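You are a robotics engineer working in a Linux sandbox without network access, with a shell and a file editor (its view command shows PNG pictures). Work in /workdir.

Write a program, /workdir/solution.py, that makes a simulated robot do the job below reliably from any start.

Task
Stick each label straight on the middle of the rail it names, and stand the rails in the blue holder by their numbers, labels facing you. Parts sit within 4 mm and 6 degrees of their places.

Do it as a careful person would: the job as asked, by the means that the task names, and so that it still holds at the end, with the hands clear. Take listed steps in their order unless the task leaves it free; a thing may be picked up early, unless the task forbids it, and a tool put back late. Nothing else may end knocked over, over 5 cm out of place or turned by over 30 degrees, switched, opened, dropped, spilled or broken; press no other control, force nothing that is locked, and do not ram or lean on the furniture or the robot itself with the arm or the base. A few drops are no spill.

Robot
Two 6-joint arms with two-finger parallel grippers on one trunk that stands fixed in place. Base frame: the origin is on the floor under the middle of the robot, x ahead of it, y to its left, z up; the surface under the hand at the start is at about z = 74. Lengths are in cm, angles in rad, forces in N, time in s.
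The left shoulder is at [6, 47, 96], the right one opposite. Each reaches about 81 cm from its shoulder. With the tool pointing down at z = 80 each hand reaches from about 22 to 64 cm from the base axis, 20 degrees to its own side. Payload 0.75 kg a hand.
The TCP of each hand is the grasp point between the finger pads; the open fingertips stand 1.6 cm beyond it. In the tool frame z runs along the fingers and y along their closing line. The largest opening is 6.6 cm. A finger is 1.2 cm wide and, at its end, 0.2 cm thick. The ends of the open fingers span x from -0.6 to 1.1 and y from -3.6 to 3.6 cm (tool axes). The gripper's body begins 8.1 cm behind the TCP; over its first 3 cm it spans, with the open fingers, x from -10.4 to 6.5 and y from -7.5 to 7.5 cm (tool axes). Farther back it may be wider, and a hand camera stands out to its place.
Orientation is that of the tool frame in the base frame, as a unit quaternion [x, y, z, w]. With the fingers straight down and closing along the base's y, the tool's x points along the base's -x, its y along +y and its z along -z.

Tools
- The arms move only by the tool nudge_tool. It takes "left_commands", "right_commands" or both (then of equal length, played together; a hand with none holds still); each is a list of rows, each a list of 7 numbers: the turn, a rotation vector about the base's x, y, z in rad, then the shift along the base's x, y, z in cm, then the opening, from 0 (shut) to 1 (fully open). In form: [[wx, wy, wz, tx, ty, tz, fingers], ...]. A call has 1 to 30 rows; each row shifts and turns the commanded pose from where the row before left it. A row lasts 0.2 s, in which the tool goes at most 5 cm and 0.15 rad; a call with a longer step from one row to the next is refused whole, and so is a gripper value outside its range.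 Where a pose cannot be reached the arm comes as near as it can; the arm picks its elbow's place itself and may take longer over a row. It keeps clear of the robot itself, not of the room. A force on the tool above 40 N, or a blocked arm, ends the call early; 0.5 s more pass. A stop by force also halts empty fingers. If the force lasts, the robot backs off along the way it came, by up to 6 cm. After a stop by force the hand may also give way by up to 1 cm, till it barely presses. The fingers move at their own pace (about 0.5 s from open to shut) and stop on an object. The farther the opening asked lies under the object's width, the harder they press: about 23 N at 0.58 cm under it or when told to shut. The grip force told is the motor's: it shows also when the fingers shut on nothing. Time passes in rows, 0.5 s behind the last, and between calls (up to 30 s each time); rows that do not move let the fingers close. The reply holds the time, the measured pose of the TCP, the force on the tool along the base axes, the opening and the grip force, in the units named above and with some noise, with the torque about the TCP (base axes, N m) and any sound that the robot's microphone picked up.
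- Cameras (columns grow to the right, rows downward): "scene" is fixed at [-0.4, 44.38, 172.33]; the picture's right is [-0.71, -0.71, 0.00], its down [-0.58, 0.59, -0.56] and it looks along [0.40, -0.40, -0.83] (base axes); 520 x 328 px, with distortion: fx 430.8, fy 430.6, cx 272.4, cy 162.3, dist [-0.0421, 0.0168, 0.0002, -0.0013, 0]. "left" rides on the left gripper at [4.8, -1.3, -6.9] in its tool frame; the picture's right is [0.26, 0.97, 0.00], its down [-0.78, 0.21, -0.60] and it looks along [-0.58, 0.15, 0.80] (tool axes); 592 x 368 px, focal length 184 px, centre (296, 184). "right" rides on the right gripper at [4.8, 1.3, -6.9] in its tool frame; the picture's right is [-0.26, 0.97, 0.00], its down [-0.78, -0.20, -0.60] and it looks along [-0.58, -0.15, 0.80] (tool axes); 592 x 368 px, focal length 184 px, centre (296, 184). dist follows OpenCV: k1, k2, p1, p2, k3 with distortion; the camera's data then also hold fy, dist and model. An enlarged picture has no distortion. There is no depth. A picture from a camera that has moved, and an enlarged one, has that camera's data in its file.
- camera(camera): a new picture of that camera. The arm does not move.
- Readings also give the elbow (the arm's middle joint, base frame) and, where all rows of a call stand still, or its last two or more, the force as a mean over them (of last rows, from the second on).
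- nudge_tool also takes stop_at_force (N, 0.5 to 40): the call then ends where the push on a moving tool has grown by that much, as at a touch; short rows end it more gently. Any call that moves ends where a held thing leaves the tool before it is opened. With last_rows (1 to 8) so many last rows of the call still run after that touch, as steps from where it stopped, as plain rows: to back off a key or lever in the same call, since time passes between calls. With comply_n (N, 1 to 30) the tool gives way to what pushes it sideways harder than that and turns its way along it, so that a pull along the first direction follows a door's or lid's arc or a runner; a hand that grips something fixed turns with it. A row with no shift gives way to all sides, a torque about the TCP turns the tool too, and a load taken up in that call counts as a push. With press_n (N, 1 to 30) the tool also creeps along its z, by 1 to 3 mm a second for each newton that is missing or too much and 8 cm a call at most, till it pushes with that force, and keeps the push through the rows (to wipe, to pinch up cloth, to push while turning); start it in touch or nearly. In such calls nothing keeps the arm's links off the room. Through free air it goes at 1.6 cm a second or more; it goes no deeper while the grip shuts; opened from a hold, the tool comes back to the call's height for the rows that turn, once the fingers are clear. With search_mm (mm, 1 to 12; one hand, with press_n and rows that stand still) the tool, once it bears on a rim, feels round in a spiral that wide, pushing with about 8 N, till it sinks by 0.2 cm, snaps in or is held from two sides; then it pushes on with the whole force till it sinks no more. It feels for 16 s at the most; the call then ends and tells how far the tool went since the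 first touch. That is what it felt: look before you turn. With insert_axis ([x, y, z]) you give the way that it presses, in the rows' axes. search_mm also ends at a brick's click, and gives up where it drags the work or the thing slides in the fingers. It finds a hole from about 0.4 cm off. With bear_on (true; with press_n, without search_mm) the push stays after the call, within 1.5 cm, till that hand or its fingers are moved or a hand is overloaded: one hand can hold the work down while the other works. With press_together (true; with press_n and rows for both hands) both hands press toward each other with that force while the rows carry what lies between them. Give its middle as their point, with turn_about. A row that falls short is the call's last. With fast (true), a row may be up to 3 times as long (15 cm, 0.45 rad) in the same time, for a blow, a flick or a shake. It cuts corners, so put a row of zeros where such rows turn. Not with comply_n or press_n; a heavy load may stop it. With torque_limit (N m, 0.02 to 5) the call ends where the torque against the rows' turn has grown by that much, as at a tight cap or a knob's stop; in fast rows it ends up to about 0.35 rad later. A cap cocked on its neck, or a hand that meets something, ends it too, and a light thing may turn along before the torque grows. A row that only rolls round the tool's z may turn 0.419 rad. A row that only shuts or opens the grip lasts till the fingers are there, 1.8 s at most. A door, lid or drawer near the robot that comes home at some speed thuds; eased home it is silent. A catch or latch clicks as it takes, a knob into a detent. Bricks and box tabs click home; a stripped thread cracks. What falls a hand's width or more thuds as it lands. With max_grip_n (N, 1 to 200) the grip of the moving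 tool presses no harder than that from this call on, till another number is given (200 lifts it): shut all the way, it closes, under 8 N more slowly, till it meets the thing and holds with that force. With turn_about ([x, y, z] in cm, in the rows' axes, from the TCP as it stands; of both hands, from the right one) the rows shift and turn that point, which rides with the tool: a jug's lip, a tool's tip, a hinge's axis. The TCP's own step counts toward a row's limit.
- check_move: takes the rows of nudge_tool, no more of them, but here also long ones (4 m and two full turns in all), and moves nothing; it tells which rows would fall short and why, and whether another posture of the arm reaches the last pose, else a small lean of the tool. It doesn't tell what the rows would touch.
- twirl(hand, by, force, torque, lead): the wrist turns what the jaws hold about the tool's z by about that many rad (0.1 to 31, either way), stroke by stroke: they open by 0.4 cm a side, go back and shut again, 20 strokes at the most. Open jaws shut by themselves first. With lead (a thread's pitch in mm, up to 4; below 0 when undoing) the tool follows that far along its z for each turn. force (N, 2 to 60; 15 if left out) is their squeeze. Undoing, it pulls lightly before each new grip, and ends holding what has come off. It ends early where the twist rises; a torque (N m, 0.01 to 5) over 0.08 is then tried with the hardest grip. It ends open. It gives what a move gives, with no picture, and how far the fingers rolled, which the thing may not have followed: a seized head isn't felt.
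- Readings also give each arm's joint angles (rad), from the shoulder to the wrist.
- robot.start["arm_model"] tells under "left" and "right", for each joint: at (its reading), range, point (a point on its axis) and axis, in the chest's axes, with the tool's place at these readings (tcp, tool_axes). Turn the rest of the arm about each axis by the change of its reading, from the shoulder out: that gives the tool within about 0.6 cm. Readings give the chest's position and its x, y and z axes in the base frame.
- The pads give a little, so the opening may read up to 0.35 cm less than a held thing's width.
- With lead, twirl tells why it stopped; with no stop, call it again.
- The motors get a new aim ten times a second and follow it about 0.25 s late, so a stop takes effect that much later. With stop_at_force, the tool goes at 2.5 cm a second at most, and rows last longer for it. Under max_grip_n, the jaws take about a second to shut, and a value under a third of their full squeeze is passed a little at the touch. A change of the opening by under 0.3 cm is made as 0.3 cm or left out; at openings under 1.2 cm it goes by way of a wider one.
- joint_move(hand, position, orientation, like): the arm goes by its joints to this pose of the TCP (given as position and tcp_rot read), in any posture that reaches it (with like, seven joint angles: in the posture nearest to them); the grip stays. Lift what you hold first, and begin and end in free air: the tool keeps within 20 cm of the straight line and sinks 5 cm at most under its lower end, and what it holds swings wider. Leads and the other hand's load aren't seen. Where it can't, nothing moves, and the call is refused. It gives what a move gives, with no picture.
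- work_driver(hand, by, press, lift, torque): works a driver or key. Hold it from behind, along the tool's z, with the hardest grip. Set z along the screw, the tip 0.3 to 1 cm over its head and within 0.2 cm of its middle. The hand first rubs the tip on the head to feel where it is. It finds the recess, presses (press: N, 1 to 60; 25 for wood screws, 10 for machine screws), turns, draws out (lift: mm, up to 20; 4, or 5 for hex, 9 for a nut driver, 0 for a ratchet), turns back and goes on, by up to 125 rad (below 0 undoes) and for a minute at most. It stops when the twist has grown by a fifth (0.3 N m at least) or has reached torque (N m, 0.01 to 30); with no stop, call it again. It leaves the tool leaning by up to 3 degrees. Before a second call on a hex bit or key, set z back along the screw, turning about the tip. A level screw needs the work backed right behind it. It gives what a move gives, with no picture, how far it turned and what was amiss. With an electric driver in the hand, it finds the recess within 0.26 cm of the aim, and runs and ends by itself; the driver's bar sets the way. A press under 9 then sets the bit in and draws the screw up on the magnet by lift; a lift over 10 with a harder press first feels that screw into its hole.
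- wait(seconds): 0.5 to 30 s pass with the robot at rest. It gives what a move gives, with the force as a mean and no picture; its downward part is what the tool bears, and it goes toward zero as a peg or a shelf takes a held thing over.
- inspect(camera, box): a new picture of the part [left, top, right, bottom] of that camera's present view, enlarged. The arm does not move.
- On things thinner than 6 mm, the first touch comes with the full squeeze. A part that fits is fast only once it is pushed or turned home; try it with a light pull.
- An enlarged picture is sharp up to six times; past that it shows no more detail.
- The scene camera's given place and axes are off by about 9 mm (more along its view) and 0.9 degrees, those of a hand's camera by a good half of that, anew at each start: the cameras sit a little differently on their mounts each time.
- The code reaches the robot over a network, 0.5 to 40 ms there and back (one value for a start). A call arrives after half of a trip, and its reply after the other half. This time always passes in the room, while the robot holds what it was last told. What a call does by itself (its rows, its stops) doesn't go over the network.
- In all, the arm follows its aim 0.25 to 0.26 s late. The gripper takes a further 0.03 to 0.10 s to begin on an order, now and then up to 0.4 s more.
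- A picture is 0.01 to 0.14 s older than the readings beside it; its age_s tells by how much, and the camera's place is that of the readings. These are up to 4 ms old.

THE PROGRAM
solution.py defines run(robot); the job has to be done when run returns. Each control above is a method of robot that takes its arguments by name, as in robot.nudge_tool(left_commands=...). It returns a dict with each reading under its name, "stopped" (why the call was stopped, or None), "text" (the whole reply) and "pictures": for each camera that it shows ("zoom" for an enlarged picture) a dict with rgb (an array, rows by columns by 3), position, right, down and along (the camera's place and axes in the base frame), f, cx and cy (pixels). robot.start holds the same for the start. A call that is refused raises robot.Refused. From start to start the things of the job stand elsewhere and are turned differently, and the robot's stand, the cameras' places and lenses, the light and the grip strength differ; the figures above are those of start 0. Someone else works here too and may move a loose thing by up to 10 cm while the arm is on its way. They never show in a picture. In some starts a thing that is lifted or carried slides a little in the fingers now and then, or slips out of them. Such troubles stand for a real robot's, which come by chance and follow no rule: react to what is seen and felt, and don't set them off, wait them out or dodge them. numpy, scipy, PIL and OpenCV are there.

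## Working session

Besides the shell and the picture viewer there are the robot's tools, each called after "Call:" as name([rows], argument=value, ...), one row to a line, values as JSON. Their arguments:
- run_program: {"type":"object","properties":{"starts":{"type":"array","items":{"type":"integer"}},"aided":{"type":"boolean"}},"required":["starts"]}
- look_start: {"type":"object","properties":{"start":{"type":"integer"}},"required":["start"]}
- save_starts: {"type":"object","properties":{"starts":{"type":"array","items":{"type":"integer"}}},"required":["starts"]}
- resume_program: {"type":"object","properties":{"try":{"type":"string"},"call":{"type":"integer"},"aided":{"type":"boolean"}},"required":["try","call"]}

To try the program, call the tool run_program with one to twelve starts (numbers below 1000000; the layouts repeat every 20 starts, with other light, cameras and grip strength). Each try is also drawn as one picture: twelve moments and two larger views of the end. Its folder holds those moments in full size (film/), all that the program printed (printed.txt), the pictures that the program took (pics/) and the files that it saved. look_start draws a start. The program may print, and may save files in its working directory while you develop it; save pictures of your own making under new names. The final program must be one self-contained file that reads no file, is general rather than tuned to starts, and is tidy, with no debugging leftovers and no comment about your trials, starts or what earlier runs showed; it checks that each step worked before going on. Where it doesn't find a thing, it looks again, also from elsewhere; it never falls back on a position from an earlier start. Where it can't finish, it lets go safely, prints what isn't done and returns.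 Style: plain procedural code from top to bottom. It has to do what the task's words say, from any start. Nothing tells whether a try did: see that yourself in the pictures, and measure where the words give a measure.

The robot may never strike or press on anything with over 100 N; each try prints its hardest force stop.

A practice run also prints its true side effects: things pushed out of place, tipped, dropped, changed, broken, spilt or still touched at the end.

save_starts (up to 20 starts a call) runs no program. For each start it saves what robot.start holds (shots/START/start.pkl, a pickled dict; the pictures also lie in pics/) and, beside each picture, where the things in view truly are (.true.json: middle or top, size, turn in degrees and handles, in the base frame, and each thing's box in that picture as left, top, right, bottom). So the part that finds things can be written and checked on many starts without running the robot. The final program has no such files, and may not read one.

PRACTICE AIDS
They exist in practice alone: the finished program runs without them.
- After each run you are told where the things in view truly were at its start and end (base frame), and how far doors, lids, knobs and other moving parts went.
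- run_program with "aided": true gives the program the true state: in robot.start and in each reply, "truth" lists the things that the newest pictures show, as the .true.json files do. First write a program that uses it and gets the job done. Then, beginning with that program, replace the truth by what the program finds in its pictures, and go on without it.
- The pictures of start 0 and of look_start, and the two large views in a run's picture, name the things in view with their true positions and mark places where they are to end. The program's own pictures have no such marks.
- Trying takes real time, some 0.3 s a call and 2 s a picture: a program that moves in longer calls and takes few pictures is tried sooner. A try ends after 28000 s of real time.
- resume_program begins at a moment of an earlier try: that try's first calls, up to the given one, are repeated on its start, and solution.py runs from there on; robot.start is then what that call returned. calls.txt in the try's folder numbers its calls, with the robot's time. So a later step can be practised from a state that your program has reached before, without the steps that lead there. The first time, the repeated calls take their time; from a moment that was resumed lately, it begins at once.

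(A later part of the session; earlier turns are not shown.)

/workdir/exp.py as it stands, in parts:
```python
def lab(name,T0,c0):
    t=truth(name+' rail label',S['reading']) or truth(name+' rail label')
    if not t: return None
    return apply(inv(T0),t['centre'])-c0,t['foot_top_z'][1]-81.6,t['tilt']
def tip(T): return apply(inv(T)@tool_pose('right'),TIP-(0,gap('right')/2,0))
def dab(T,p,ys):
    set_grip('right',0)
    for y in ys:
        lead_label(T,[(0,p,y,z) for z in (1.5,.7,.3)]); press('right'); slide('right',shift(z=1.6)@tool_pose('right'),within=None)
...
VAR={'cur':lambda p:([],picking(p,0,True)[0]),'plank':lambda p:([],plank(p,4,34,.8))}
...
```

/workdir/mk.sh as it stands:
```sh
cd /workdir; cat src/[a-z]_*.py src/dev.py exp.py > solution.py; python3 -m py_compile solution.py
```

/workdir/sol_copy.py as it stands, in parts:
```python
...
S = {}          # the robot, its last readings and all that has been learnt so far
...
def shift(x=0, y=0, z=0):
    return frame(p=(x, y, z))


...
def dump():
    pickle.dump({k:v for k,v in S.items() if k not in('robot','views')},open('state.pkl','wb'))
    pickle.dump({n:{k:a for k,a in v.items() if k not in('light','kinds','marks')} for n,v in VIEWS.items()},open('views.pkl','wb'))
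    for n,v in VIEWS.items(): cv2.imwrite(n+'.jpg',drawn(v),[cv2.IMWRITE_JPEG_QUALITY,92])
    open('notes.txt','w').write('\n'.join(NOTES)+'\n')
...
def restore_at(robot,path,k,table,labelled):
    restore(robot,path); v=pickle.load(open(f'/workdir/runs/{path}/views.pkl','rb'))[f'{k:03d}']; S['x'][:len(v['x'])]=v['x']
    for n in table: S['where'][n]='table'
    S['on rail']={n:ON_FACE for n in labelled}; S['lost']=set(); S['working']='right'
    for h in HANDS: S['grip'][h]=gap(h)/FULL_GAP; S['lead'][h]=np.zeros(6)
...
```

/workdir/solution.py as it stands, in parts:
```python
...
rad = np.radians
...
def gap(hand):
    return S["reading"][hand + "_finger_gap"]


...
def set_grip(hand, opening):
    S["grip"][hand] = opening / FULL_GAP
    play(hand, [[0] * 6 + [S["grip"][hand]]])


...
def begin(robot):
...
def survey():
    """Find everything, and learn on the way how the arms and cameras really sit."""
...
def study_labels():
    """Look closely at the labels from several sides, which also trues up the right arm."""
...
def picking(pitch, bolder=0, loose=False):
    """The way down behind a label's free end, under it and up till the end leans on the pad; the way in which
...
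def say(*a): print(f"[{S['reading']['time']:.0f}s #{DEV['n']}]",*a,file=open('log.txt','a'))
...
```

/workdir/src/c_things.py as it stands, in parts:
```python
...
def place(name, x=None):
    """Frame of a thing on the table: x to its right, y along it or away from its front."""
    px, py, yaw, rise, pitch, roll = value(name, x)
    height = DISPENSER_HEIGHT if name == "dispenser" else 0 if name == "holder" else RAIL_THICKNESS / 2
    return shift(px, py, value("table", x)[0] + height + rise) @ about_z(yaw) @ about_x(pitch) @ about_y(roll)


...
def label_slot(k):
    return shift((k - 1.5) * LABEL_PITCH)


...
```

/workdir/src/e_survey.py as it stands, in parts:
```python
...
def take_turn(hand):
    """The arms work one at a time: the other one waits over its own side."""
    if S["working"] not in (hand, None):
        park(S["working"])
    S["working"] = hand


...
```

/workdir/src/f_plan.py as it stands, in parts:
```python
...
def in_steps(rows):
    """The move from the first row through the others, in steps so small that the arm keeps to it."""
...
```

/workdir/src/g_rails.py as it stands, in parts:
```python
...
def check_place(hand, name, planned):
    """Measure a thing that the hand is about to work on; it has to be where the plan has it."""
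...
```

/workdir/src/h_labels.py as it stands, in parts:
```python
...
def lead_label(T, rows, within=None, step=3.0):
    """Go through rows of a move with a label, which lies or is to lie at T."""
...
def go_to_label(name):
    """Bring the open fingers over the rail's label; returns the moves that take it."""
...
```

```bash
cd /workdir; for d in runs/193_*; do echo ${d:14}; grep -h "BED\|SKIP\|slid\|CRASH" $d/log.txt | cut -d']' -f2- | cut -c1-200; done
```

```text
304
 slid 78 [ 0.   0.  -0.1] (0.0, 1)
 slid 82 [ 0.   0.  -0.1] (0.0, 1)
 slid 74 [ 0.   0.  -0.1] (0.0, 1)
 SKIP white (array([ 0. ,  0. , -0.1]), 0.0, 1)
 slid 78 [-0.5 -1.9  0.9] (1.9000000000000057, 8)
 slid 82 [-0.2 -1.9  0.8] (1.8000000000000114, 6)
 slid 74 [-0.5 -2.   0.8] (1.7000000000000028, 5)
 SKIP grey (array([-0.406, -3.371,  0.4  ]), 1.3000000000000114, 8)
 slid 78 [ 0.  -0.3  0.9] (0.4000000000000057, 8)
 slid 82 [ 0.1 -0.1  0.9] (0.4000000000000057, 8)
 slid 74 [-0.2 -0.   1. ] (0.20000000000000284, 4)
 SKIP walnut (array([-0.088, -1.626,  0.6  ]), 0.10000000000000853, 7)
 CRASH 
305
 slid 78 [ 0.   0.  -0.1] (0.0, 1)
 slid 82 [ 0.   0.  -0.1] (0.0, 1)
 slid 74 [ 0.   0.  -0.1] (0.0, 1)
 SKIP white (array([ 0. ,  0. , -0.1]), 0.0, 1)
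 slid 78 [ 0.   0.1 -0.1] (0.0, 1)
 slid 82 [ 0.   0.1 -0.1] (0.0, 1)
 slid 74 [ 0.   0.1 -0.1] (0.0, 1)
 SKIP grey (array([ 0.011,  0.099, -0.1  ]), 0.0, 1)
 slid 78 [ 0.   0.  -0.1] (0.0, 1)
 slid 82 [ 0.   0.  -0.1] (0.0, 1)
 slid 74 [ 0.   0.  -0.1] (0.0, 1)
 SKIP walnut (array([ 0. ,  0. , -0.1]), 0.0, 1)
 slid 78 [0.  0.1 0. ] (0.0, 1)
 slid 82 [0.  0.1 0. ] (0.0, 1)
 slid 74 [0.  0.1 0. ] (0.0, 1)
 SKIP oak (array([0.012, 0.099, 0.   ]), 0.0, 1)
318
 slid 78 [ 0.   0.  -0.1] (0.0, 1)
 slid 82 [ 0.   0.  -0.1] (0.0, 1)
 slid 74 [ 0.   0.  -0.1] (0.0, 1)
 SKIP white (array([ 0. ,  0. , -0.1]), 0.0, 1)
 slid 78 [ 0.1  0.  -0.1] (0.0, 1)
 slid 82 [ 0.1  0.  -0.1] (0.0, 1)
 slid 74 [ 0.1  0.  -0.1] (0.0, 1)
 SKIP grey (array([ 0.099,  0.014, -0.1  ]), 0.0, 1)
 slid 78 [-0.   0.1  0. ] (0.0, 1)
 slid 82 [-0.   0.1  0. ] (0.0, 1)
 slid 74 [-0.   0.1  0. ] (0.0, 1)
 SKIP walnut (array([-0.014,  0.099,  0.   ]), 0.0, 1)
 slid 78 [ 4.1 -3.7 -7.5] (-7.5, 0)
 slid 82 [ 4.1 -3.7 -7.5] (-7.5, 0)
 slid 74 [ 4.1 -3.7 -7.5] (-7.5, 0)
 SKIP oak (array([ 4.056, -3.666, -7.5  ]), -7.5, 0)
```

```bash
cd /workdir && for d in 189_start309 189_start330 188_start310 188_start320; do grep -m1 -B1 "stayed on" runs/$d/log.txt | cut -c1-100; t=$(grep -m1 "stayed on" runs/$d/log.txt | sed 's/\[//; s/s .*//'); awk -v t=$t '$2>t-2 && $2<t+2' runs/$d/calls.txt | tr '\n' ';'; echo; done; tail -1 runs/192_start304/calls.txt; tail -1 runs/192_start312/calls.txt; ls -d runs/18[89]_start312 runs/18[89]_start332
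```

```text
[176s #31] match grey [0.02 0.93] [-0.2  0. ] 0.97
[176s #31] SETBACK the grey label stayed on the dispenser
111 174.5 s nudge_tool;112 176.0 s nudge_tool;113 176.0 s camera;114 177.1 s wait;115 177.7 s inspect;
[457s #67] match oak [0.06 1.26] [-0.3  0. ] 0.98
[457s #67] SETBACK the oak label stayed on the dispenser
340 455.6 s nudge_tool;341 457.1 s nudge_tool;342 457.1 s camera;343 458.1 s wait;344 458.4 s inspect;
[463s #71] match oak [0.03 1.14] [0.6 0. ] 0.98
[463s #71] SETBACK the oak label stayed on the dispenser
345 461.2 s nudge_tool;346 462.8 s nudge_tool;347 462.8 s camera;348 463.9 s wait;349 464.2 s inspect;
[457s #70] match oak [0.03 1.52] [-1.4  0. ] 0.98
[457s #70] SETBACK the oak label stayed on the dispenser
349 455.3 s nudge_tool;350 456.9 s nudge_tool;351 456.9 s camera;352 457.9 s wait;353 458.3 s inspect;
424 445.2 s nudge_tool
314 334.1 s nudge_tool
runs/189_start312ls: cannot access 'runs/18[89]_start332': No such file or directory
```

```bash
cd /workdir && python3 - <<'EOF'
s=open('exp_rp.py').read()
s=s[:s.index("def bed")]+'''
CASES=[(176.0,'189_start309',31,{'grey':.93}),(457.1,'189_start330',67,{'oak':1.26}),(462.8,'188_start310',71,{'oak':1.14}),(456.9,'188_start320',70,{'oak':1.52})]
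def bed(robot):
    _,path,k,slid=min(CASES,key=lambda c:abs(c[0]-robot.start['time'])); restore_at(robot,path,k,[],[]); take_turn('right')
    S['on liner']={n:label_slot(k)@shift(y=slid.get(n,0)) for n,k in (('white',0),('grey',1),('walnut',2),('oak',3)) if n!='grey' or n in slid}; S['label in hand']=None; S['missed']={}; S['held back']=set(); S['pushed']=9
    for n in slid:
        w,_=go_to_label(n); p,g=w[0][1],w[0][0]; check_place('right','dispenser',place('dispenser')); lead_label(place('dispenser')@S['on liner'][n],w[1:2],.15); check_place('right','dispenser',place('dispenser'))
        T0=place('dispenser')@S['on liner'][n]; c0=lab(n,T0,0)[0]
        for v in ORDER:
            l=lab(n,T0,c0); s=l[0][1]
            if s+slid[n]>2.2 or l[1]>.5: print('SKIP',n,l); break
            T=T0@shift(l[0][0],s); ys,w=VAR[v](p)
            lead_label(T,[(g,p,-3.5,1.5)]); lead_label(T,w[1:2],.15); lead_label(T,in_steps(w[1:3])); out=[]
            for row in w[3:]:
                lead_label(T,[row],step=.4); l=lab(n,T0,c0); t=tip(T); out.append(f"{100*(t[1]+3):.0f},{100*t[2]:.0f}|{10*(l[0][1]-s):.0f},{10*l[1]:.0f},{l[2]:.0f}")
                if l[1]<.2 and t[2]>.4: break
            print(v,p,n,f's={s+slid[n]:.1f}','OK' if l[1]>t[2]+.15 and l[1]>.6 else 'MISS',*out)
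            lead_label(T,[(g,p,*w[-1][2:])],step=.6); lead_label(T,[(g,p,-2.6,-.2),(g,p,-2.9,-.9),(g,p,-4.3,-.9)],step=.6); lead_label(T,[(g,p,-4.3,2)])
ORDER=['plank']*6+['cur']*4
def run(robot): bed(robot)
'''
open('exp_rq.py','w').write(s)
EOF
cp exp_rq.py exp.py; bash mk.sh
```

```text
(no output)
```

Call:
resume_program(try="189_start309", call=113, aided=true)

```text
start 309: the program ran to its end; ended at 218 s after 47 calls; force stops 0; side effects: none; picture: runs/194_start309/film.png
truly, at the start (base frame, cm): walnut rail middle [35.6, -5.7, 74.9], turned -87.0 degrees; walnut rail label middle [26.9, -59.0, 81.6], turned -107.0 degrees; white rail middle [47.4, 16.5, 74.9], turned 110.0 degrees; white rail label middle [30.4, -47.5, 81.6], turned -107.0 degrees; oak rail middle [31.7, 4.2, 74.9], turned -79.0 degrees; oak rail label middle [25.1, -64.7, 81.6], turned -107.0 degrees; grey rail middle [27.6, -31.6, 74.9], turned -37.0 degrees; grey rail label middle [28.6, -53.3, 81.6], turned -107.0 degrees; part label dispenser middle [31.7, -57.3, 77.7], turned -107.0 degrees; labelling leaflet middle [69.0, -22.5, 87.3], turned -94.0 degrees
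truly, at the end (base frame, cm): walnut rail middle [35.6, -5.7, 74.9], turned -87.0 degrees; walnut rail label middle [26.9, -59.0, 81.6], turned -107.0 degrees; white rail middle [47.4, 16.5, 74.9], turned 110.0 degrees; white rail label middle [30.4, -47.5, 81.6], turned -107.0 degrees; oak rail middle [31.7, 4.2, 74.9], turned -79.0 degrees; oak rail label middle [25.1, -64.7, 81.6], turned -107.0 degrees; grey rail middle [28.0, -21.1, 74.9], turned 0.0 degrees; grey rail label middle [32.1, -54.3, 81.5], turned -107.0 degrees; part label dispenser middle [31.7, -57.3, 77.7], turned -107.0 degrees
plank 70 grey s=0.9 OK 44,-4|1,7,23 51,49|1,12,14 72,113|2,18,22 98,169|4,22,27 123,157|4,24,29 100,136|3,21,26 103,153|4,23,28 103,145|3,22,27 100,160|4,22,28
plank 70 grey s=0.9 MISS 34,-21|0,4,14 36,37|1,10,15 57,97|2,16,19 100,158|4,22,27 114,148|4,23,27 120,161|4,24,31 93,135|3,21,25 101,147|26,0,1
SKIP grey (array([-0.06 ,  2.595,  0.   ]), 0.0, 1)
```

Call:
resume_program(try="189_start330", call=342, aided=true)

```text
start 330: the program crashed; ended at 515 s after 66 calls; force stops 1, the hardest at 50 N; side effects: lb label oak is still touched; picture: runs/195_start330/film.png
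truly, at the start (base frame, cm): walnut rail middle [33.3, 7.4, 74.9], turned -88.0 degrees; walnut rail label middle [29.7, -48.0, 81.6], turned -103.0 degrees; white rail middle [43.6, 34.0, 74.9], turned 35.0 degrees; white rail label middle [32.5, -36.3, 81.6], turned -103.0 degrees; oak rail middle [25.0, 15.9, 74.9], turned -90.0 degrees; oak rail label middle [28.4, -53.8, 81.6], turned -103.0 degrees; grey rail middle [27.4, -16.7, 74.9], turned 104.0 degrees; grey rail label middle [31.1, -42.2, 81.6], turned -103.0 degrees; labelling leaflet middle [63.3, -12.8, 87.3], turned -102.0 degrees; part label dispenser middle [34.5, -46.0, 77.7], turned -103.0 degrees
truly, at the end (base frame, cm): walnut rail middle [33.3, 7.4, 74.9], turned -88.0 degrees; walnut rail label middle [29.7, -48.0, 81.6], turned -103.0 degrees; white rail middle [43.6, 34.0, 74.9], turned 35.0 degrees; white rail label middle [32.5, -36.3, 81.6], turned -103.0 degrees; oak rail middle [28.1, -6.4, 74.9], turned 30.0 degrees; oak rail label middle [29.9, -54.3, 81.6], turned -104.0 degrees; grey rail middle [42.0, -23.8, 82.3], turned 90.0 degrees; grey rail label middle [41.0, -23.6, 82.4], turned -90.0 degrees; part label dispenser middle [34.5, -46.0, 77.7], turned -103.0 degrees
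plank 70 oak s=1.3 MISS 26,-33|0,2,0 43,40|0,8,0 53,89|2,12,0 90,148|4,16,0 102,130|0,0,0
plank 70 oak s=1.3 OK 45,-17|0,7,4 46,39|0,11,13 68,95|1,16,19 85,147|3,21,25 97,134|3,22,26 107,154|3,23,29 100,137|3,21,26 114,152|4,24,30 111,152|3,23,29
plank 70 oak s=1.6 OK 40,-20|1,6,19 53,41|1,12,12 62,89|2,16,19 86,144|3,21,25 101,140|3,21,26 113,155|4,23,28 115,152|4,23,29 86,135|3,21,25 98,140|3,21,26
Traceback (most recent call last):
  File "solution.py", line 2234, in run
    def run(robot): bed(robot)
                    ~~~^^^^^^^
  File "solution.py", line 2232, in bed
    lead_label(T,[(g,p,*w[-1][2:])],step=.6); lead_label(T,[(g,p,-2.6,-.2),(g,p,-2.9,-.9),(g,p,-4.3,-.9)],step=.6); lead_label(T,[(g,p,-4.3,2)])
                                              ~~~~~~~~~~^^^^^^^^^^^^^^^^^^^^^^^^^^^^^^^^^^^^^^^^^^^^^^^^^^^^^^^^^^
  File "solution.py", line 1677, in lead_label
    raise Trouble("the fingers met something at the label")
<run_path>.Trouble: the fingers met something at the label
```

```bash
cd /workdir && python3 - <<'EOF'
s=open('exp_rp.py').read()
s=s[:s.index("def dab")]+'''
def rising(p,want,hold0,hold1,drop):
    c,s=np.cos(rad(p)),np.sin(rad(p)); wide=max(0.08*(p-35),2.0); deep=min(0.56/(c/s+.2),wide*c-.13); back=-3.5
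    if want: wide=min(max(wide,.4*round((want+.13)/c/.4)),4.4); deep=min(want,wide*c-.13); back=min(-3.5,-2.94-deep*(c/s+.2))
    u=lambda b,h:(2*(1-np.cos(rad(b)))-3+h*c,2*np.sin(rad(b))-h*s); most=min(p-20,48)
    w=[(-3.5,4.5),(back,.5-deep),(max(deep*c/s-3.2,-2.92),-deep)]+[u(b,hold0) for b in np.linspace(17,most-drop,2+(most-drop>36))]
    O=np.arange(wide-.4,.7,-.4)
    return [(wide,p,*q) for q in w]+[(o,p,*u(most-drop*.7*(1-f),hold0+f*(hold1-hold0))) for o,f in zip(O,np.linspace(0,1,len(O)))]
VAR={'A':lambda p:picking(p)[0],'B':lambda p:rising(p,0,.9,.75,9),'C':lambda p:rising(p,1.1,1.15,.8,9)}
def bed(robot):
    begin(robot); survey(); study_labels(); take_turn('right'); rng=np.random.default_rng(int(robot.start['right_position'][0]*1000)+int(robot.start['pictures']['right']['rgb'].sum()))
    for n in list(S['on liner']):
        try: w,_=go_to_label(n)
        except Trouble: continue
        p=w[0][1]
        if p<65: continue
        check_place('right','dispenser',place('dispenser')); lead_label(place('dispenser')@S['on liner'][n],w[1:2],.15); check_place('right','dispenser',place('dispenser'))
        T=place('dispenser')@S['on liner'][n]; l=lab(n,T,0)
        if l is None: continue
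        c0=l[0]
        for k,v in enumerate([list(VAR)[j] for _ in range(2) for j in rng.permutation(len(VAR))]):
            l=lab(n,T,c0)
            if l[1]>1: say('STUCK'); return
            if abs(l[0][1])>.2 or l[1]>.25: say('SKIP',n,l); break
            w=VAR[v](p); g=w[0][0]
            lead_label(T,[(g,p,-4.2,.5)]); lead_label(T,w[1:2],.15); lead_label(T,in_steps(w[1:3])); out=[]; bad='.'
            for j,row in enumerate(w[3:]):
                lead_label(T,[row],step=.4); l=lab(n,T,c0); t=tip(T); out.append(f"{100*(t[1]+3):.0f},{100*t[2]:.0f}|{10*l[0][1]:.0f},{10*l[1]:.0f},{l[2]:.0f}")
                if l[2]>6 or (l[1]<.2 and t[2]>.2): bad=('L' if l[2]>6 else 'P' if l[0][1]>.3 else 'M')+('s' if row[0]==g else 'c'); break
            say('BED',v,p,n,k,bad,f'{l[1]-t[2]:.2f}',*out)
            set_grip('right',max(gap('right'),2.8)); lead_label(T,[(max(gap('right'),2.8),p,-4.3,.4)],step=.6)
            if bad[0] in 'LP': break
        lead_label(T,[(2.8,p,-5,.4),(2.8,p,-5,4.5)])
        if lab(n,T,c0)[1]>1: say('STUCK'); return
def run(robot):
    try: bed(robot)
    except Exception:
        import traceback; say('CRASH',traceback.format_exc()[-400:])
    raise SystemExit(1)
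'''
open('exp_rr.py','w').write(s)
EOF
cp exp_rr.py exp.py; bash mk.sh; python3 -c "
from solution import *
for v in VAR:
  for p in (65,75): print(v,p,[(round(r[0],1),round(r[2]+3,2),round(r[3],2)) for r in np.array(VAR[v](p)).tolist()][1:])"
cat > an72.py <<'EOF'
import sys,glob,collections,numpy as np
R=collections.defaultdict(list)
for pat in sys.argv[1:]:
  for d in sorted(glob.glob(f'runs/{pat}*')):
    for l in open(d+'/log.txt'):
        if '] BED' in l:
            w=l.split('BED')[1].split(); R[w[0],w[1]].append((w[4],float(w[5])))
            if w[4]!='.': print(d[14:],*w[:5],*w[6:][-4:])
        elif 'CRASH' in l or 'STUCK' in l: print(d[14:],l.strip()[:60])
for k in sorted(R):
    h=[x for b,x in R[k] if b=='.']; print(k,dict(collections.Counter(b for b,_ in R[k])),np.round([np.mean(h),np.std(h),min(h)],2) if h else '')
EOF
```

```text
A 65 [(2.4, -0.5, -0.34), (2.4, 0.19, -0.84), (2.4, 0.42, 0.05), (2.4, 0.59, 0.41), (2.4, 0.83, 0.73), (2.0, 0.89, 0.52), (1.6, 0.93, 0.56), (1.2, 0.95, 0.58), (0.8, 0.96, 0.59)]
A 75 [(3.2, -0.5, -0.2), (3.2, 0.08, -0.7), (3.2, 0.3, 0.01), (3.2, 0.5, 0.41), (3.2, 0.79, 0.76), (2.8, 0.82, 0.54), (2.4, 0.86, 0.58), (2.0, 0.88, 0.6), (1.6, 0.88, 0.61), (1.2, 0.89, 0.61), (0.8, 0.89, 0.61)]
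B 65 [(2.4, -0.5, -0.34), (2.4, 0.19, -0.84), (2.4, 0.47, -0.23), (2.4, 0.76, 0.36), (2.0, 0.82, 0.43), (1.6, 0.85, 0.54), (1.2, 0.87, 0.64), (0.8, 0.9, 0.73)]
B 75 [(3.2, -0.5, -0.2), (3.2, 0.08, -0.7), (3.2, 0.32, -0.28), (3.2, 0.47, 0.07), (3.2, 0.68, 0.39), (2.8, 0.74, 0.46), (2.4, 0.76, 0.52), (2.0, 0.78, 0.58), (1.6, 0.81, 0.64), (1.2, 0.83, 0.7), (0.8, 0.86, 0.76)]
C 65 [(2.8, -0.64, -0.55), (2.8, 0.29, -1.05), (2.8, 0.57, -0.46), (2.8, 0.87, 0.13), (2.4, 0.93, 0.21), (2.0, 0.92, 0.33), (1.6, 0.92, 0.45), (1.2, 0.92, 0.57), (0.8, 0.92, 0.69)]
C 75 [(4.4, -0.5, -0.51), (4.4, 0.08, -1.01), (4.4, 0.39, -0.53), (4.4, 0.53, -0.17), (4.4, 0.74, 0.15), (4.0, 0.8, 0.22), (3.6, 0.81, 0.28), (3.2, 0.82, 0.34), (2.8, 0.83, 0.41), (2.4, 0.83, 0.47), (2.0, 0.84, 0.53), (1.6, 0.85, 0.59), (1.2, 0.86, 0.65), (0.8, 0.87, 0.71)]
```

Call:
run_program(starts=[304,305,318,317,312,306,316,310,309,324,325,330], aided=true)

```text
start 304: the program crashed; ended at 240 s after 192 calls; force stops 0; side effects: lb label grey is still touched; picture: runs/196_start304/film.png
truly, at the start (base frame, cm): walnut rail middle [30.3, 8.8, 74.9], turned -97.0 degrees; walnut rail label middle [30.9, -50.4, 81.6], turned -96.0 degrees; white rail middle [34.3, 30.3, 74.9], turned -111.0 degrees; white rail label middle [32.2, -38.5, 81.6], turned -96.0 degrees; oak rail middle [31.5, 18.7, 74.9], turned -83.0 degrees; oak rail label middle [30.2, -56.4, 81.6], turned -96.0 degrees; grey rail middle [25.9, -14.2, 74.9], turned -102.0 degrees; grey rail label middle [31.5, -44.4, 81.6], turned -96.0 degrees; labelling leaflet middle [66.7, -17.1, 87.3], turned -91.0 degrees; part label dispenser middle [35.3, -47.9, 77.7], turned -96.0 degrees
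truly, at the end (base frame, cm): walnut rail middle [30.3, 8.8, 74.9], turned -97.0 degrees; walnut rail label middle [30.9, -50.4, 81.6], turned -96.0 degrees; white rail middle [34.3, 30.3, 74.9], turned -111.0 degrees; white rail label middle [33.1, -38.6, 81.5], turned -97.0 degrees; oak rail middle [31.5, 18.7, 74.9], turned -83.0 degrees; oak rail label middle [30.2, -56.4, 81.6], turned -96.0 degrees; grey rail middle [25.9, -14.2, 74.9], turned -102.0 degrees; grey rail label middle [28.0, -44.0, 85.0], turned -96.0 degrees; part label dispenser middle [35.3, -47.9, 77.7], turned -96.0 degrees

start 305: the program crashed; ended at 261 s after 217 calls; force stops 0; side effects: none; picture: runs/196_start305/film.png
truly, at the start (base frame, cm): walnut rail middle [29.4, 9.4, 74.9], turned -88.0 degrees; walnut rail label middle [29.8, -47.3, 81.6], turned -83.0 degrees; white rail middle [42.6, 31.5, 74.9], turned -116.0 degrees; white rail label middle [28.5, -35.3, 81.6], turned -83.0 degrees; oak rail middle [23.7, 17.0, 74.9], turned -91.0 degrees; oak rail label middle [30.5, -53.2, 81.6], turned -83.0 degrees; grey rail middle [26.9, -15.8, 74.9], turned -60.0 degrees; grey rail label middle [29.1, -41.3, 81.6], turned -83.0 degrees; labelling leaflet middle [65.6, -10.5, 87.3], turned -80.0 degrees; part label dispenser middle [33.6, -43.8, 77.7], turned -83.0 degrees
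truly, at the end (base frame, cm): walnut rail middle [29.4, 9.4, 74.9], turned -88.0 degrees; walnut rail label middle [30.2, -47.3, 81.7], turned -83.0 degrees; white rail middle [42.6, 31.5, 74.9], turned -116.0 degrees; white rail label middle [28.5, -35.3, 81.5], turned -83.0 degrees; oak rail middle [23.7, 17.0, 74.9], turned -91.0 degrees; oak rail label middle [30.6, -53.2, 81.5], turned -83.0 degrees; grey rail middle [26.9, -15.8, 74.9], turned -60.0 degrees; grey rail label middle [30.2, -41.1, 81.5], turned -83.0 degrees; part label dispenser middle [33.6, -43.8, 77.7], turned -83.0 degrees

start 318: the program crashed; ended at 373 s after 351 calls; force stops 0; side effects: lb label walnut is still touched; picture: runs/196_start318/film.png
truly, at the start (base frame, cm): walnut rail middle [36.2, -4.8, 74.9], turned 113.0 degrees; walnut rail label middle [43.7, -56.1, 81.6], turned -97.0 degrees; white rail middle [47.0, 19.1, 74.9], turned -73.0 degrees; white rail label middle [45.2, -44.2, 81.6], turned -97.0 degrees; oak rail middle [37.7, 7.7, 74.9], turned -89.0 degrees; oak rail label middle [43.0, -62.0, 81.6], turned -97.0 degrees; grey rail middle [31.3, -24.4, 74.9], turned 103.0 degrees; grey rail label middle [44.5, -50.1, 81.6], turned -97.0 degrees; labelling leaflet middle [71.3, -15.7, 87.3], turned -99.0 degrees; part label dispenser middle [48.2, -53.6, 77.7], turned -97.0 degrees
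truly, at the end (base frame, cm): walnut rail middle [36.2, -4.8, 74.9], turned 113.0 degrees; walnut rail label middle [39.5, -55.7, 84.2], turned -97.0 degrees; white rail middle [47.0, 19.1, 74.9], turned -73.0 degrees; white rail label middle [45.2, -44.2, 81.5], turned -97.0 degrees; oak rail middle [37.7, 7.7, 74.9], turned -89.0 degrees; oak rail label middle [43.0, -62.1, 81.6], turned -97.0 degrees; grey rail middle [31.3, -24.4, 74.9], turned 103.0 degrees; grey rail label middle [44.5, -50.1, 81.5], turned -97.0 degrees; part label dispenser middle [48.2, -53.6, 77.7], turned -97.0 degrees; label roll box middle [78.0, -69.0, 77.5], turned -85.0 degrees

start 317: the program crashed; ended at 266 s after 226 calls; force stops 0; side effects: none; picture: runs/196_start317/film.png
truly, at the start (base frame, cm): walnut rail middle [44.0, -0.3, 74.9], turned -93.0 degrees; walnut rail label middle [43.4, -61.5, 81.6], turned -107.0 degrees; white rail middle [48.2, 25.1, 74.9], turned 67.0 degrees; white rail label middle [46.9, -50.1, 81.6], turned -107.0 degrees; oak rail middle [37.7, 7.9, 74.9], turned -87.0 degrees; oak rail label middle [41.6, -67.3, 81.6], turned -107.0 degrees; grey rail middle [34.4, -21.6, 74.9], turned 1.0 degrees; grey rail label middle [45.1, -55.8, 81.6], turned -107.0 degrees; labelling leaflet middle [68.9, -11.1, 87.3], turned -88.0 degrees
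truly, at the end (base frame, cm): walnut rail middle [44.0, -0.3, 74.9], turned -93.0 degrees; walnut rail label middle [43.5, -61.6, 81.7], turned -108.0 degrees; white rail middle [48.2, 25.1, 74.9], turned 67.0 degrees; white rail label middle [47.2, -50.2, 81.7], turned -107.0 degrees; oak rail middle [37.7, 7.9, 74.9], turned -87.0 degrees; oak rail label middle [41.6, -67.3, 81.5], turned -107.0 degrees; grey rail middle [34.4, -21.6, 74.9], turned 1.0 degrees; grey rail label middle [45.3, -55.8, 81.5], turned -107.0 degrees; part label dispenser middle [48.2, -59.9, 77.7], turned -107.0 degrees; label roll box middle [78.0, -69.0, 77.5], turned -85.0 degrees

start 312: the program crashed; ended at 299 s after 261 calls; force stops 0; side effects: lb label oak is still touched; picture: runs/196_start312/film.png
truly, at the start (base frame, cm): walnut rail middle [32.8, 8.7, 74.9], turned -90.0 degrees; walnut rail label middle [45.3, -49.6, 81.6], turned -104.0 degrees; white rail middle [33.0, 30.7, 74.9], turned -104.0 degrees; white rail label middle [48.3, -38.0, 81.6], turned -104.0 degrees; oak rail middle [40.4, 16.7, 74.9], turned -93.0 degrees; oak rail label middle [43.8, -55.4, 81.6], turned -104.0 degrees; grey rail middle [26.6, -9.1, 74.9], turned 176.0 degrees; grey rail label middle [46.8, -43.8, 81.6], turned -104.0 degrees; labelling leaflet middle [70.6, -9.2, 87.3], turned -107.0 degrees
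truly, at the end (base frame, cm): walnut rail middle [32.8, 8.7, 74.9], turned -90.0 degrees; walnut rail label middle [46.0, -49.9, 81.5], turned -104.0 degrees; white rail middle [33.0, 30.7, 74.9], turned -104.0 degrees; white rail label middle [48.3, -38.0, 81.5], turned -104.0 degrees; oak rail middle [40.4, 16.7, 74.9], turned -93.0 degrees; oak rail label middle [41.0, -54.9, 85.5], turned -106.0 degrees; grey rail middle [26.6, -9.1, 74.9], turned 176.0 degrees; grey rail label middle [46.8, -43.8, 81.6], turned -104.0 degrees; part label dispenser middle [50.0, -47.8, 77.7], turned -104.0 degrees; label roll box middle [78.0, -59.0, 77.5], turned -85.0 degrees

start 306: the program crashed; ended at 257 s after 212 calls; force stops 0; side effects: none; picture: runs/196_start306/film.png
truly, at the start (base frame, cm): walnut rail middle [36.2, 4.8, 74.9], turned -90.0 degrees; walnut rail label middle [29.6, -52.8, 81.6], turned -85.0 degrees; white rail middle [36.4, 28.5, 74.9], turned -61.0 degrees; white rail label middle [28.5, -40.8, 81.6], turned -85.0 degrees; oak rail middle [37.9, 14.4, 74.9], turned -82.0 degrees; oak rail label middle [30.2, -58.8, 81.6], turned -85.0 degrees; grey rail middle [29.2, -8.7, 74.9], turned -91.0 degrees; grey rail label middle [29.1, -46.8, 81.6], turned -85.0 degrees; labelling leaflet middle [64.7, -21.1, 87.3], turned -89.0 degrees; ribbon box middle [75.0, 24.0, 76.5], turned -100.0 degrees
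truly, at the end (base frame, cm): walnut rail middle [36.2, 4.8, 74.9], turned -90.0 degrees; walnut rail label middle [29.8, -52.8, 81.7], turned -85.0 degrees; white rail middle [36.4, 28.5, 74.9], turned -61.0 degrees; white rail label middle [29.2, -40.9, 81.5], turned -85.0 degrees; oak rail middle [37.9, 14.4, 74.9], turned -82.0 degrees; oak rail label middle [30.2, -58.8, 81.6], turned -85.0 degrees; grey rail middle [29.2, -8.7, 74.9], turned -91.0 degrees; grey rail label middle [29.3, -46.8, 81.7], turned -85.0 degrees; part label dispenser middle [33.5, -49.4, 77.7], turned -85.0 degrees

start 316: the program crashed; ended at 347 s after 306 calls; force stops 0; side effects: none; picture: runs/196_start316/film.png
truly, at the start (base frame, cm): walnut rail middle [58.4, 13.7, 74.9], turned -86.0 degrees; walnut rail label middle [34.3, -45.8, 81.6], turned -82.0 degrees; white rail middle [37.7, 34.9, 74.9], turned -89.0 degrees; white rail label middle [32.6, -34.0, 81.6], turned -82.0 degrees; oak rail middle [33.9, 13.0, 74.9], turned -98.0 degrees; oak rail label middle [35.2, -51.8, 81.6], turned -82.0 degrees; grey rail middle [34.7, -19.8, 74.9], turned -96.0 degrees; grey rail label middle [33.5, -39.9, 81.6], turned -82.0 degrees; labelling leaflet middle [67.3, -20.5, 87.3], turned -72.0 degrees; part label dispenser middle [38.0, -42.3, 77.7], turned -82.0 degrees
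truly, at the end (base frame, cm): walnut rail middle [58.4, 13.7, 74.9], turned -86.0 degrees; walnut rail label middle [35.4, -45.7, 81.7], turned -82.0 degrees; white rail middle [37.7, 34.9, 74.9], turned -89.0 degrees; white rail label middle [32.6, -34.0, 81.5], turned -82.0 degrees; oak rail middle [33.9, 13.0, 74.9], turned -98.0 degrees; oak rail label middle [35.2, -51.8, 81.6], turned -82.0 degrees; grey rail middle [34.7, -19.8, 74.9], turned -96.0 degrees; grey rail label middle [33.5, -39.9, 81.5], turned -82.0 degrees; part label dispenser middle [38.0, -42.3, 77.7], turned -82.0 degrees

start 310: the program crashed; ended at 367 s after 309 calls; force stops 0; side effects: none; picture: runs/196_start310/film.png
truly, at the start (base frame, cm): walnut rail middle [33.3, 7.4, 74.9], turned -88.0 degrees; walnut rail label middle [29.7, -48.0, 81.6], turned -103.0 degrees; white rail middle [43.6, 34.0, 74.9], turned 35.0 degrees; white rail label middle [32.5, -36.3, 81.6], turned -103.0 degrees; oak rail middle [25.0, 15.9, 74.9], turned -90.0 degrees; oak rail label middle [28.3, -53.9, 81.6], turned -103.0 degrees; grey rail middle [27.4, -16.8, 74.9], turned 104.0 degrees; grey rail label middle [31.1, -42.2, 81.6], turned -103.0 degrees; labelling leaflet middle [63.3, -12.8, 87.3], turned -102.0 degrees
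truly, at the end (base frame, cm): walnut rail middle [33.3, 7.4, 74.9], turned -88.0 degrees; walnut rail label middle [29.7, -48.0, 81.5], turned -103.0 degrees; white rail middle [43.6, 34.0, 74.9], turned 35.0 degrees; oak rail middle [25.0, 15.9, 74.9], turned -90.0 degrees; oak rail label middle [28.5, -53.9, 81.5], turned -103.0 degrees; grey rail middle [27.4, -16.8, 74.9], turned 104.0 degrees; part label dispenser middle [34.4, -46.1, 77.7], turned -103.0 degrees

start 309: the program crashed; ended at 203 s after 156 calls; force stops 0; side effects: lb label walnut is still touched; picture: runs/196_start309/film.png
truly, at the start (base frame, cm): walnut rail middle [35.6, -5.7, 74.9], turned -87.0 degrees; walnut rail label middle [26.9, -59.0, 81.6], turned -107.0 degrees; white rail middle [47.4, 16.5, 74.9], turned 110.0 degrees; white rail label middle [30.4, -47.5, 81.6], turned -107.0 degrees; oak rail middle [31.7, 4.2, 74.9], turned -79.0 degrees; oak rail label middle [25.1, -64.7, 81.6], turned -107.0 degrees; grey rail middle [27.6, -31.6, 74.9], turned -37.0 degrees; grey rail label middle [28.6, -53.3, 81.6], turned -107.0 degrees; part label dispenser middle [31.7, -57.3, 77.7], turned -107.0 degrees; labelling leaflet middle [69.0, -22.5, 87.3], turned -94.0 degrees
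truly, at the end (base frame, cm): walnut rail middle [35.6, -5.7, 74.9], turned -87.0 degrees; walnut rail label middle [22.7, -57.5, 84.1], turned -102.0 degrees; white rail middle [47.4, 16.5, 74.9], turned 110.0 degrees; white rail label middle [30.4, -47.5, 81.5], turned -107.0 degrees; oak rail middle [31.7, 4.2, 74.9], turned -79.0 degrees; oak rail label middle [25.1, -64.7, 81.6], turned -107.0 degrees; grey rail middle [27.6, -31.6, 74.9], turned -37.0 degrees; grey rail label middle [28.6, -53.3, 81.5], turned -107.0 degrees; part label dispenser middle [31.7, -57.3, 77.7], turned -107.0 degrees

start 324: the program crashed; ended at 274 s after 234 calls; force stops 0; side effects: none; picture: runs/196_start324/film.png
truly, at the start (base frame, cm): walnut rail middle [30.3, 8.8, 74.9], turned -97.0 degrees; walnut rail label middle [30.9, -50.4, 81.6], turned -96.0 degrees; white rail middle [34.3, 30.3, 74.9], turned -111.0 degrees; white rail label middle [32.2, -38.5, 81.6], turned -96.0 degrees; oak rail middle [31.5, 18.7, 74.9], turned -83.0 degrees; oak rail label middle [30.2, -56.4, 81.6], turned -96.0 degrees; grey rail middle [25.9, -14.2, 74.9], turned -102.0 degrees; grey rail label middle [31.5, -44.4, 81.6], turned -96.0 degrees; ribbon box middle [75.0, 29.0, 76.5], turned -100.0 degrees
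truly, at the end (base frame, cm): walnut rail middle [30.3, 8.8, 74.9], turned -97.0 degrees; walnut rail label middle [30.9, -50.4, 81.5], turned -97.0 degrees; white rail middle [34.3, 30.3, 74.9], turned -111.0 degrees; white rail label middle [29.6, -38.1, 74.2], turned -96.0 degrees; oak rail middle [31.5, 18.7, 74.9], turned -83.0 degrees; oak rail label middle [30.5, -56.5, 81.7], turned -97.0 degrees; grey rail middle [25.9, -14.2, 74.9], turned -102.0 degrees; grey rail label middle [31.6, -44.4, 81.5], turned -97.0 degrees; part label dispenser middle [35.3, -47.9, 77.7], turned -96.0 degrees

start 325: the program crashed; ended at 312 s after 274 calls; force stops 0; side effects: none; picture: runs/196_start325/film.png
truly, at the start (base frame, cm): walnut rail middle [29.4, 9.4, 74.9], turned -88.0 degrees; walnut rail label middle [29.8, -47.3, 81.6], turned -83.0 degrees; white rail middle [42.6, 31.5, 74.9], turned -116.0 degrees; white rail label middle [28.5, -35.3, 81.6], turned -83.0 degrees; oak rail middle [23.7, 17.0, 74.9], turned -91.0 degrees; oak rail label middle [30.5, -53.2, 81.6], turned -83.0 degrees; grey rail middle [26.9, -15.8, 74.9], turned -60.0 degrees; grey rail label middle [29.1, -41.3, 81.6], turned -83.0 degrees; labelling leaflet middle [65.6, -10.5, 87.3], turned -80.0 degrees; part label dispenser middle [33.6, -43.8, 77.7], turned -83.0 degrees; ribbon box middle [75.0, 29.0, 76.5], turned -100.0 degrees
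truly, at the end (base frame, cm): walnut rail middle [29.4, 9.4, 74.9], turned -88.0 degrees; walnut rail label middle [29.7, -47.3, 81.5], turned -84.0 degrees; white rail middle [42.6, 31.5, 74.9], turned -116.0 degrees; white rail label middle [28.4, -35.3, 81.5], turned -84.0 degrees; oak rail middle [23.7, 17.0, 74.9], turned -91.0 degrees; oak rail label middle [30.3, -53.2, 81.5], turned -84.0 degrees; grey rail middle [26.9, -15.8, 74.9], turned -60.0 degrees; grey rail label middle [29.0, -41.3, 81.5], turned -84.0 degrees; part label dispenser middle [33.5, -43.8, 77.7], turned -84.0 degrees

start 330: the program crashed; ended at 275 s after 225 calls; force stops 0; side effects: none; picture: runs/196_start330/film.png
truly, at the start (base frame, cm): walnut rail middle [33.3, 7.4, 74.9], turned -88.0 degrees; walnut rail label middle [29.7, -48.0, 81.6], turned -103.0 degrees; white rail middle [43.6, 34.0, 74.9], turned 35.0 degrees; white rail label middle [32.5, -36.3, 81.6], turned -103.0 degrees; oak rail middle [25.0, 15.9, 74.9], turned -90.0 degrees; oak rail label middle [28.4, -53.8, 81.6], turned -103.0 degrees; grey rail middle [27.4, -16.7, 74.9], turned 104.0 degrees; grey rail label middle [31.1, -42.2, 81.6], turned -103.0 degrees; labelling leaflet middle [63.3, -12.8, 87.3], turned -102.0 degrees; part label dispenser middle [34.5, -46.0, 77.7], turned -103.0 degrees
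truly, at the end (base frame, cm): walnut rail middle [33.3, 7.4, 74.9], turned -88.0 degrees; walnut rail label middle [29.6, -48.0, 81.5], turned -103.0 degrees; white rail middle [43.6, 34.0, 74.9], turned 35.0 degrees; white rail label middle [32.4, -36.3, 81.5], turned -103.0 degrees; oak rail middle [25.0, 15.9, 74.9], turned -90.0 degrees; oak rail label middle [28.2, -53.8, 81.6], turned -103.0 degrees; grey rail middle [27.4, -16.7, 74.9], turned 104.0 degrees; grey rail label middle [31.0, -42.1, 81.5], turned -103.0 degrees; part label dispenser middle [34.3, -46.0, 77.7], turned -103.0 degrees
```

```bash
cd /workdir; python3 an72.py 196_
```

```text
304 B 70 white 5 Pc 45,-29|0,6,0 71,17|1,11,4 86,47|2,14,6 93,58|9,0,1
304 C 70 grey 0 Ls 58,-55|1,5,0 79,-7|3,11,11
304 [240s #27] STUCK
305 C 70 white 2 Ls 60,-44|0,7,0 66,-13|0,11,7
305 A 70 grey 0 Lc 106,71|5,16,0 112,78|4,16,0 76,52|3,13,0 122,68|6,15,11
305 C 70 walnut 2 Ls 57,-51|1,7,0 79,-6|3,11,11
305 B 65 oak 0 Lc 43,-34|1,5,0 88,40|3,13,1 114,56|4,15,0 82,59|3,16,19
306 C 70 white 1 Ls 55,-49|1,6,0 60,-18|5,6,6 87,17|7,8,7
306 B 70 grey 1 Ls 43,-33|0,6,0 64,7|3,11,11
306 A 65 walnut 3 Ls 58,18|1,12,12
309 B 65 white 0 Lc 45,-25|0,5,0 69,28|2,11,0 90,45|2,16,19
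309 C 70 grey 0 Lc 46,-45|1,6,0 76,-11|2,11,0 96,27|3,14,5 81,20|2,14,10
309 B 70 walnut 1 Ls 45,-24|0,8,0 67,21|2,13,13
309 [203s #29] STUCK
310 B 70 grey 0 Lc 54,18|1,11,3 93,57|3,15,1 94,61|3,15,0 83,61|2,17,20
310 C 75 oak 5 Ls 50,-44|3,7,22
312 B 65 white 1 Ls 69,-22|0,8,7
312 A 70 walnut 4 Ps 76,18|8,2,3 73,35|8,0,0
312 C 70 oak 3 Ls 49,-48|0,6,0 69,-23|2,8,8
312 [299s #29] STUCK
316 A 75 walnut 0 Lc 29,-5|1,6,0 46,40|2,11,0 80,80|4,15,0 108,68|9,12,12
317 C 65 white 0 Lc 45,-68|0,3,0 95,17|2,12,0 123,37|5,14,18
317 B 70 grey 2 Ls 52,-31|2,5,16
317 C 70 walnut 3 Ls 38,-63|0,3,0 60,-20|1,8,0 77,12|3,11,11
317 A 65 oak 0 Ls 53,-5|0,7,0 71,52|1,13,6 92,81|2,16,7
318 B 70 white 4 Lc 49,-34|1,6,0 70,27|2,13,6 74,37|2,14,6 88,59|3,16,8
318 C 70 walnut 5 Lc 101,22|3,13,0 110,37|3,15,0 91,30|3,13,0 87,34|4,14,14
318 [373s #29] STUCK
324 C 70 white 2 Lc 78,39|2,13,0 104,54|3,14,0 83,46|2,13,0 81,59|4,15,14
324 B 70 grey 0 Lc 23,-26|1,4,0 67,23|2,12,0 90,57|4,15,0 116,72|4,20,23
324 C 75 walnut 0 Ls 22,-71|0,3,0 71,-3|1,12,0 100,29|2,18,16
324 C 70 oak 3 Ls 73,-40|3,5,6 75,-7|3,9,9
325 C 70 white 1 Ls 61,-46|0,6,0 74,-5|1,11,0 103,24|1,16,18
325 A 70 grey 2 Ls 66,18|2,11,3 62,51|2,15,17
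325 B 70 walnut 3 Lc 83,43|3,13,0 98,67|3,16,5 93,61|3,16,6 104,77|3,19,23
325 A 65 oak 1 Lc 79,67|3,13,0 97,48|3,14,0 94,54|3,15,4 88,63|2,16,10
330 B 70 grey 1 Ls 46,-17|0,9,10
330 C 70 walnut 2 Lc 68,-37|1,7,0 78,-13|1,10,1 95,24|2,13,6 94,29|2,16,18
330 C 70 oak 2 Ls 45,-45|-1,6,10
('A', '65') {'.': 1, 'Ls': 2, 'Lc': 1} [0.79 0.   0.79]
('A', '70') {'.': 25, 'Lc': 1, 'Ps': 1, 'Ls': 1} [0.85 0.07 0.71]
('A', '75') {'.': 4, 'Lc': 1} [0.92 0.02 0.88]
('B', '65') {'Lc': 2, '.': 1, 'Ls': 1} [0.81 0.   0.81]
('B', '70') {'.': 22, 'Pc': 1, 'Ls': 4, 'Lc': 4} [0.7  0.06 0.59]
('B', '75') {'.': 4} [0.78 0.06 0.69]
('C', '65') {'.': 3, 'Lc': 1} [0.77 0.05 0.73]
('C', '70') {'.': 20, 'Ls': 9, 'Lc': 4} [0.72 0.06 0.6 ]
('C', '75') {'.': 3, 'Ls': 2} [0.69 0.05 0.62]
```

```bash
cd /workdir && python3 - <<'EOF'
s=open('exp_rq.py').read()
s=s.replace("            lead_label(T,[(g,p,-3.5,1.5)]);","            dab(T,p,[2,0]); set_grip('right',g); print('  dab',lab(n,T0,c0)[0].round(1))\n            lead_label(T,[(g,p,-3.5,1.5)]);")
s=s.replace("ORDER=['plank']*6+['cur']*4","ORDER=['cur']*6")
s=s.replace("lead_label(T,[(g,p,*w[-1][2:])],step=.6); lead_label(T,[(g,p,-2.6,-.2),(g,p,-2.9,-.9),(g,p,-4.3,-.9)],step=.6);","set_grip('right',g); lead_label(T,[(g,p,-4.3,.4)],step=.6);")
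open('exp_rq.py','w').write(s)
EOF
cp exp_rq.py exp.py; bash mk.sh
```

```text
(no output)
```

Call:
resume_program(try="189_start309", call=113, aided=true)

```text
start 309: the program ran to its end; ended at 336 s after 177 calls; force stops 0; side effects: none; picture: runs/197_start309/film.png
truly, at the start (base frame, cm): walnut rail middle [35.6, -5.7, 74.9], turned -87.0 degrees; walnut rail label middle [26.9, -59.0, 81.6], turned -107.0 degrees; white rail middle [47.4, 16.5, 74.9], turned 110.0 degrees; white rail label middle [30.4, -47.5, 81.6], turned -107.0 degrees; oak rail middle [31.7, 4.2, 74.9], turned -79.0 degrees; oak rail label middle [25.1, -64.7, 81.6], turned -107.0 degrees; grey rail middle [27.6, -31.6, 74.9], turned -37.0 degrees; grey rail label middle [28.6, -53.3, 81.6], turned -107.0 degrees; part label dispenser middle [31.7, -57.3, 77.7], turned -107.0 degrees; labelling leaflet middle [69.0, -22.5, 87.3], turned -94.0 degrees
truly, at the end (base frame, cm): walnut rail middle [35.6, -5.7, 74.9], turned -87.0 degrees; walnut rail label middle [26.9, -59.0, 81.5], turned -107.0 degrees; white rail middle [47.4, 16.5, 74.9], turned 110.0 degrees; white rail label middle [30.4, -47.5, 81.5], turned -107.0 degrees; oak rail middle [31.7, 4.2, 74.9], turned -79.0 degrees; oak rail label middle [25.1, -64.7, 81.5], turned -107.0 degrees; grey rail middle [28.0, -21.1, 74.9], turned 0.0 degrees; grey rail label middle [31.2, -54.0, 81.5], turned -108.0 degrees; part label dispenser middle [31.7, -57.3, 77.7], turned -107.0 degrees
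  dab [0. 0. 0.]
cur 70 grey s=0.9 OK 24,-25|0,2,0 71,22|2,11,0 95,46|3,14,0 99,67|3,19,19 74,47|0,16,16 95,57|3,17,17 88,62|2,18,17 74,32|0,15,9
  dab [-0.  -0.2  0. ]
cur 70 grey s=0.7 OK 48,-14|0,7,0 59,21|1,10,0 67,34|1,11,0 104,68|2,18,22 84,47|1,16,20 98,60|2,17,21 68,43|1,15,19 89,57|2,17,18
  dab [-0.  -0.2  0. ]
cur 70 grey s=0.7 OK 24,-23|0,3,0 76,31|1,11,0 75,41|2,12,0 94,65|2,18,22 78,48|2,15,18 81,47|2,15,18 98,67|2,18,22 87,55|2,16,15
  dab [-0.  -0.2  0. ]
cur 70 grey s=0.7 MISS 52,-4|1,8,3 74,37|2,13,15 71,33|2,13,9 107,76|3,19,23 84,58|2,16,18 90,52|10,0,0
  dab [-0.1  0.8  0. ]
cur 70 grey s=1.7 OK 40,-32|1,3,0 57,13|1,9,0 72,37|2,12,0 96,61|3,17,20 93,53|3,16,20 97,65|2,18,18 70,37|-0,15,13 98,57|2,17,14
  dab [-0.1  0.7  0. ]
cur 70 grey s=1.6 MISS 25,-27|0,3,0 72,22|1,12,3 89,51|1,16,19 74,43|1,15,18 99,61|9,0,0
```

Call:
resume_program(try="189_start330", call=342, aided=true)

```text
start 330: the program ran to its end; ended at 617 s after 182 calls; force stops 0; side effects: none; picture: runs/198_start330/film.png
truly, at the start (base frame, cm): walnut rail middle [33.3, 7.4, 74.9], turned -88.0 degrees; walnut rail label middle [29.7, -48.0, 81.6], turned -103.0 degrees; white rail middle [43.6, 34.0, 74.9], turned 35.0 degrees; white rail label middle [32.5, -36.3, 81.6], turned -103.0 degrees; oak rail middle [25.0, 15.9, 74.9], turned -90.0 degrees; oak rail label middle [28.4, -53.8, 81.6], turned -103.0 degrees; grey rail middle [27.4, -16.7, 74.9], turned 104.0 degrees; grey rail label middle [31.1, -42.2, 81.6], turned -103.0 degrees; labelling leaflet middle [63.3, -12.8, 87.3], turned -102.0 degrees; part label dispenser middle [34.5, -46.0, 77.7], turned -103.0 degrees
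truly, at the end (base frame, cm): walnut rail middle [33.3, 7.4, 74.9], turned -88.0 degrees; walnut rail label middle [29.4, -47.9, 81.5], turned -105.0 degrees; white rail middle [43.6, 34.0, 74.9], turned 35.0 degrees; white rail label middle [32.4, -36.3, 81.5], turned -105.0 degrees; oak rail middle [28.1, -6.4, 74.9], turned 30.0 degrees; oak rail label middle [29.9, -54.0, 81.5], turned -104.0 degrees; grey rail middle [42.0, -23.8, 82.3], turned 90.0 degrees; grey rail label middle [41.0, -23.6, 82.4], turned -90.0 degrees; part label dispenser middle [34.2, -46.0, 77.7], turned -105.0 degrees
  dab [0. 0. 0.]
cur 70 oak s=1.3 OK 33,-20|0,5,0 77,35|1,12,0 79,41|2,12,0 101,67|2,18,22 85,58|2,16,20 91,51|2,16,20 89,68|2,17,21 72,41|0,15,12
  dab [-0.1 -0.6  0. ]
cur 70 oak s=0.7 OK 54,-3|1,8,26 60,14|0,13,15 98,64|2,18,21 112,64|2,19,23 90,67|2,18,22 81,52|1,16,19 98,69|2,18,22 72,48|-0,17,14
  dab [-0.2 -1.   0. ]
cur 70 oak s=0.3 OK 50,-14|0,7,0 62,12|1,10,0 76,49|2,12,0 92,54|2,17,20 82,58|2,17,20 78,42|1,15,19 93,63|2,17,21 78,39|0,15,10
  dab [-0.1 -1.2  0. ]
cur 70 oak s=0.1 OK 61,6|1,8,0 60,15|1,9,0 86,57|3,13,0 76,43|2,14,16 107,76|5,18,18 88,38|3,14,14 99,61|4,17,16 80,45|4,10,0
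  dab [-0.2 -0.9  0. ]
cur 70 oak s=0.4 MISS 50,-18|0,6,0 65,20|1,11,12 81,47|4,12,12 81,42|11,1,1
  dab [-0.3  0.2  0. ]
cur 70 oak s=1.5 OK 46,-5|1,8,0 57,11|1,9,0 86,56|2,13,0 96,58|3,14,0 75,41|1,15,17 88,70|2,18,21 84,52|2,16,19 87,54|2,16,15
```

```bash
cd /workdir && awk '$1>520 && $1<600 && $4=="camera"{printf "%s:%s ",$1,$2}' runs/191_start413/calls.txt; echo; sed -n '574,596p' runs/191_start413/calls.txt | awk '{printf "%s:%s%s ",$1,$2,substr($4,1,1)}'; cat > exp.py <<'EOF'
def run(robot):
    begin(robot); survey(); study_labels(); dump(); raise SystemExit(1)
EOF
bash mk.sh
```

```text
523:702.0 525:703.5 536:714.3 540:719.9 544:722.6 550:726.4 558:731.9 562:734.6 565:736.5 567:737.6 569:738.6 572:740.5 573:740.8 575:741.8 593:772.0 
574:741.8n 575:741.8c 576:743.1n 577:748.7n 578:749.4n 579:750.6n 580:751.3n 581:752.1n 582:752.8n 583:754.5n 584:755.5n 585:756.7n 586:758.1n 587:760.0n 588:761.1n 589:766.9n 590:767.6n 591:770.8n 592:771.9n 593:772.0c 594:776.8n 595:777.6n 596:778.4n 
```

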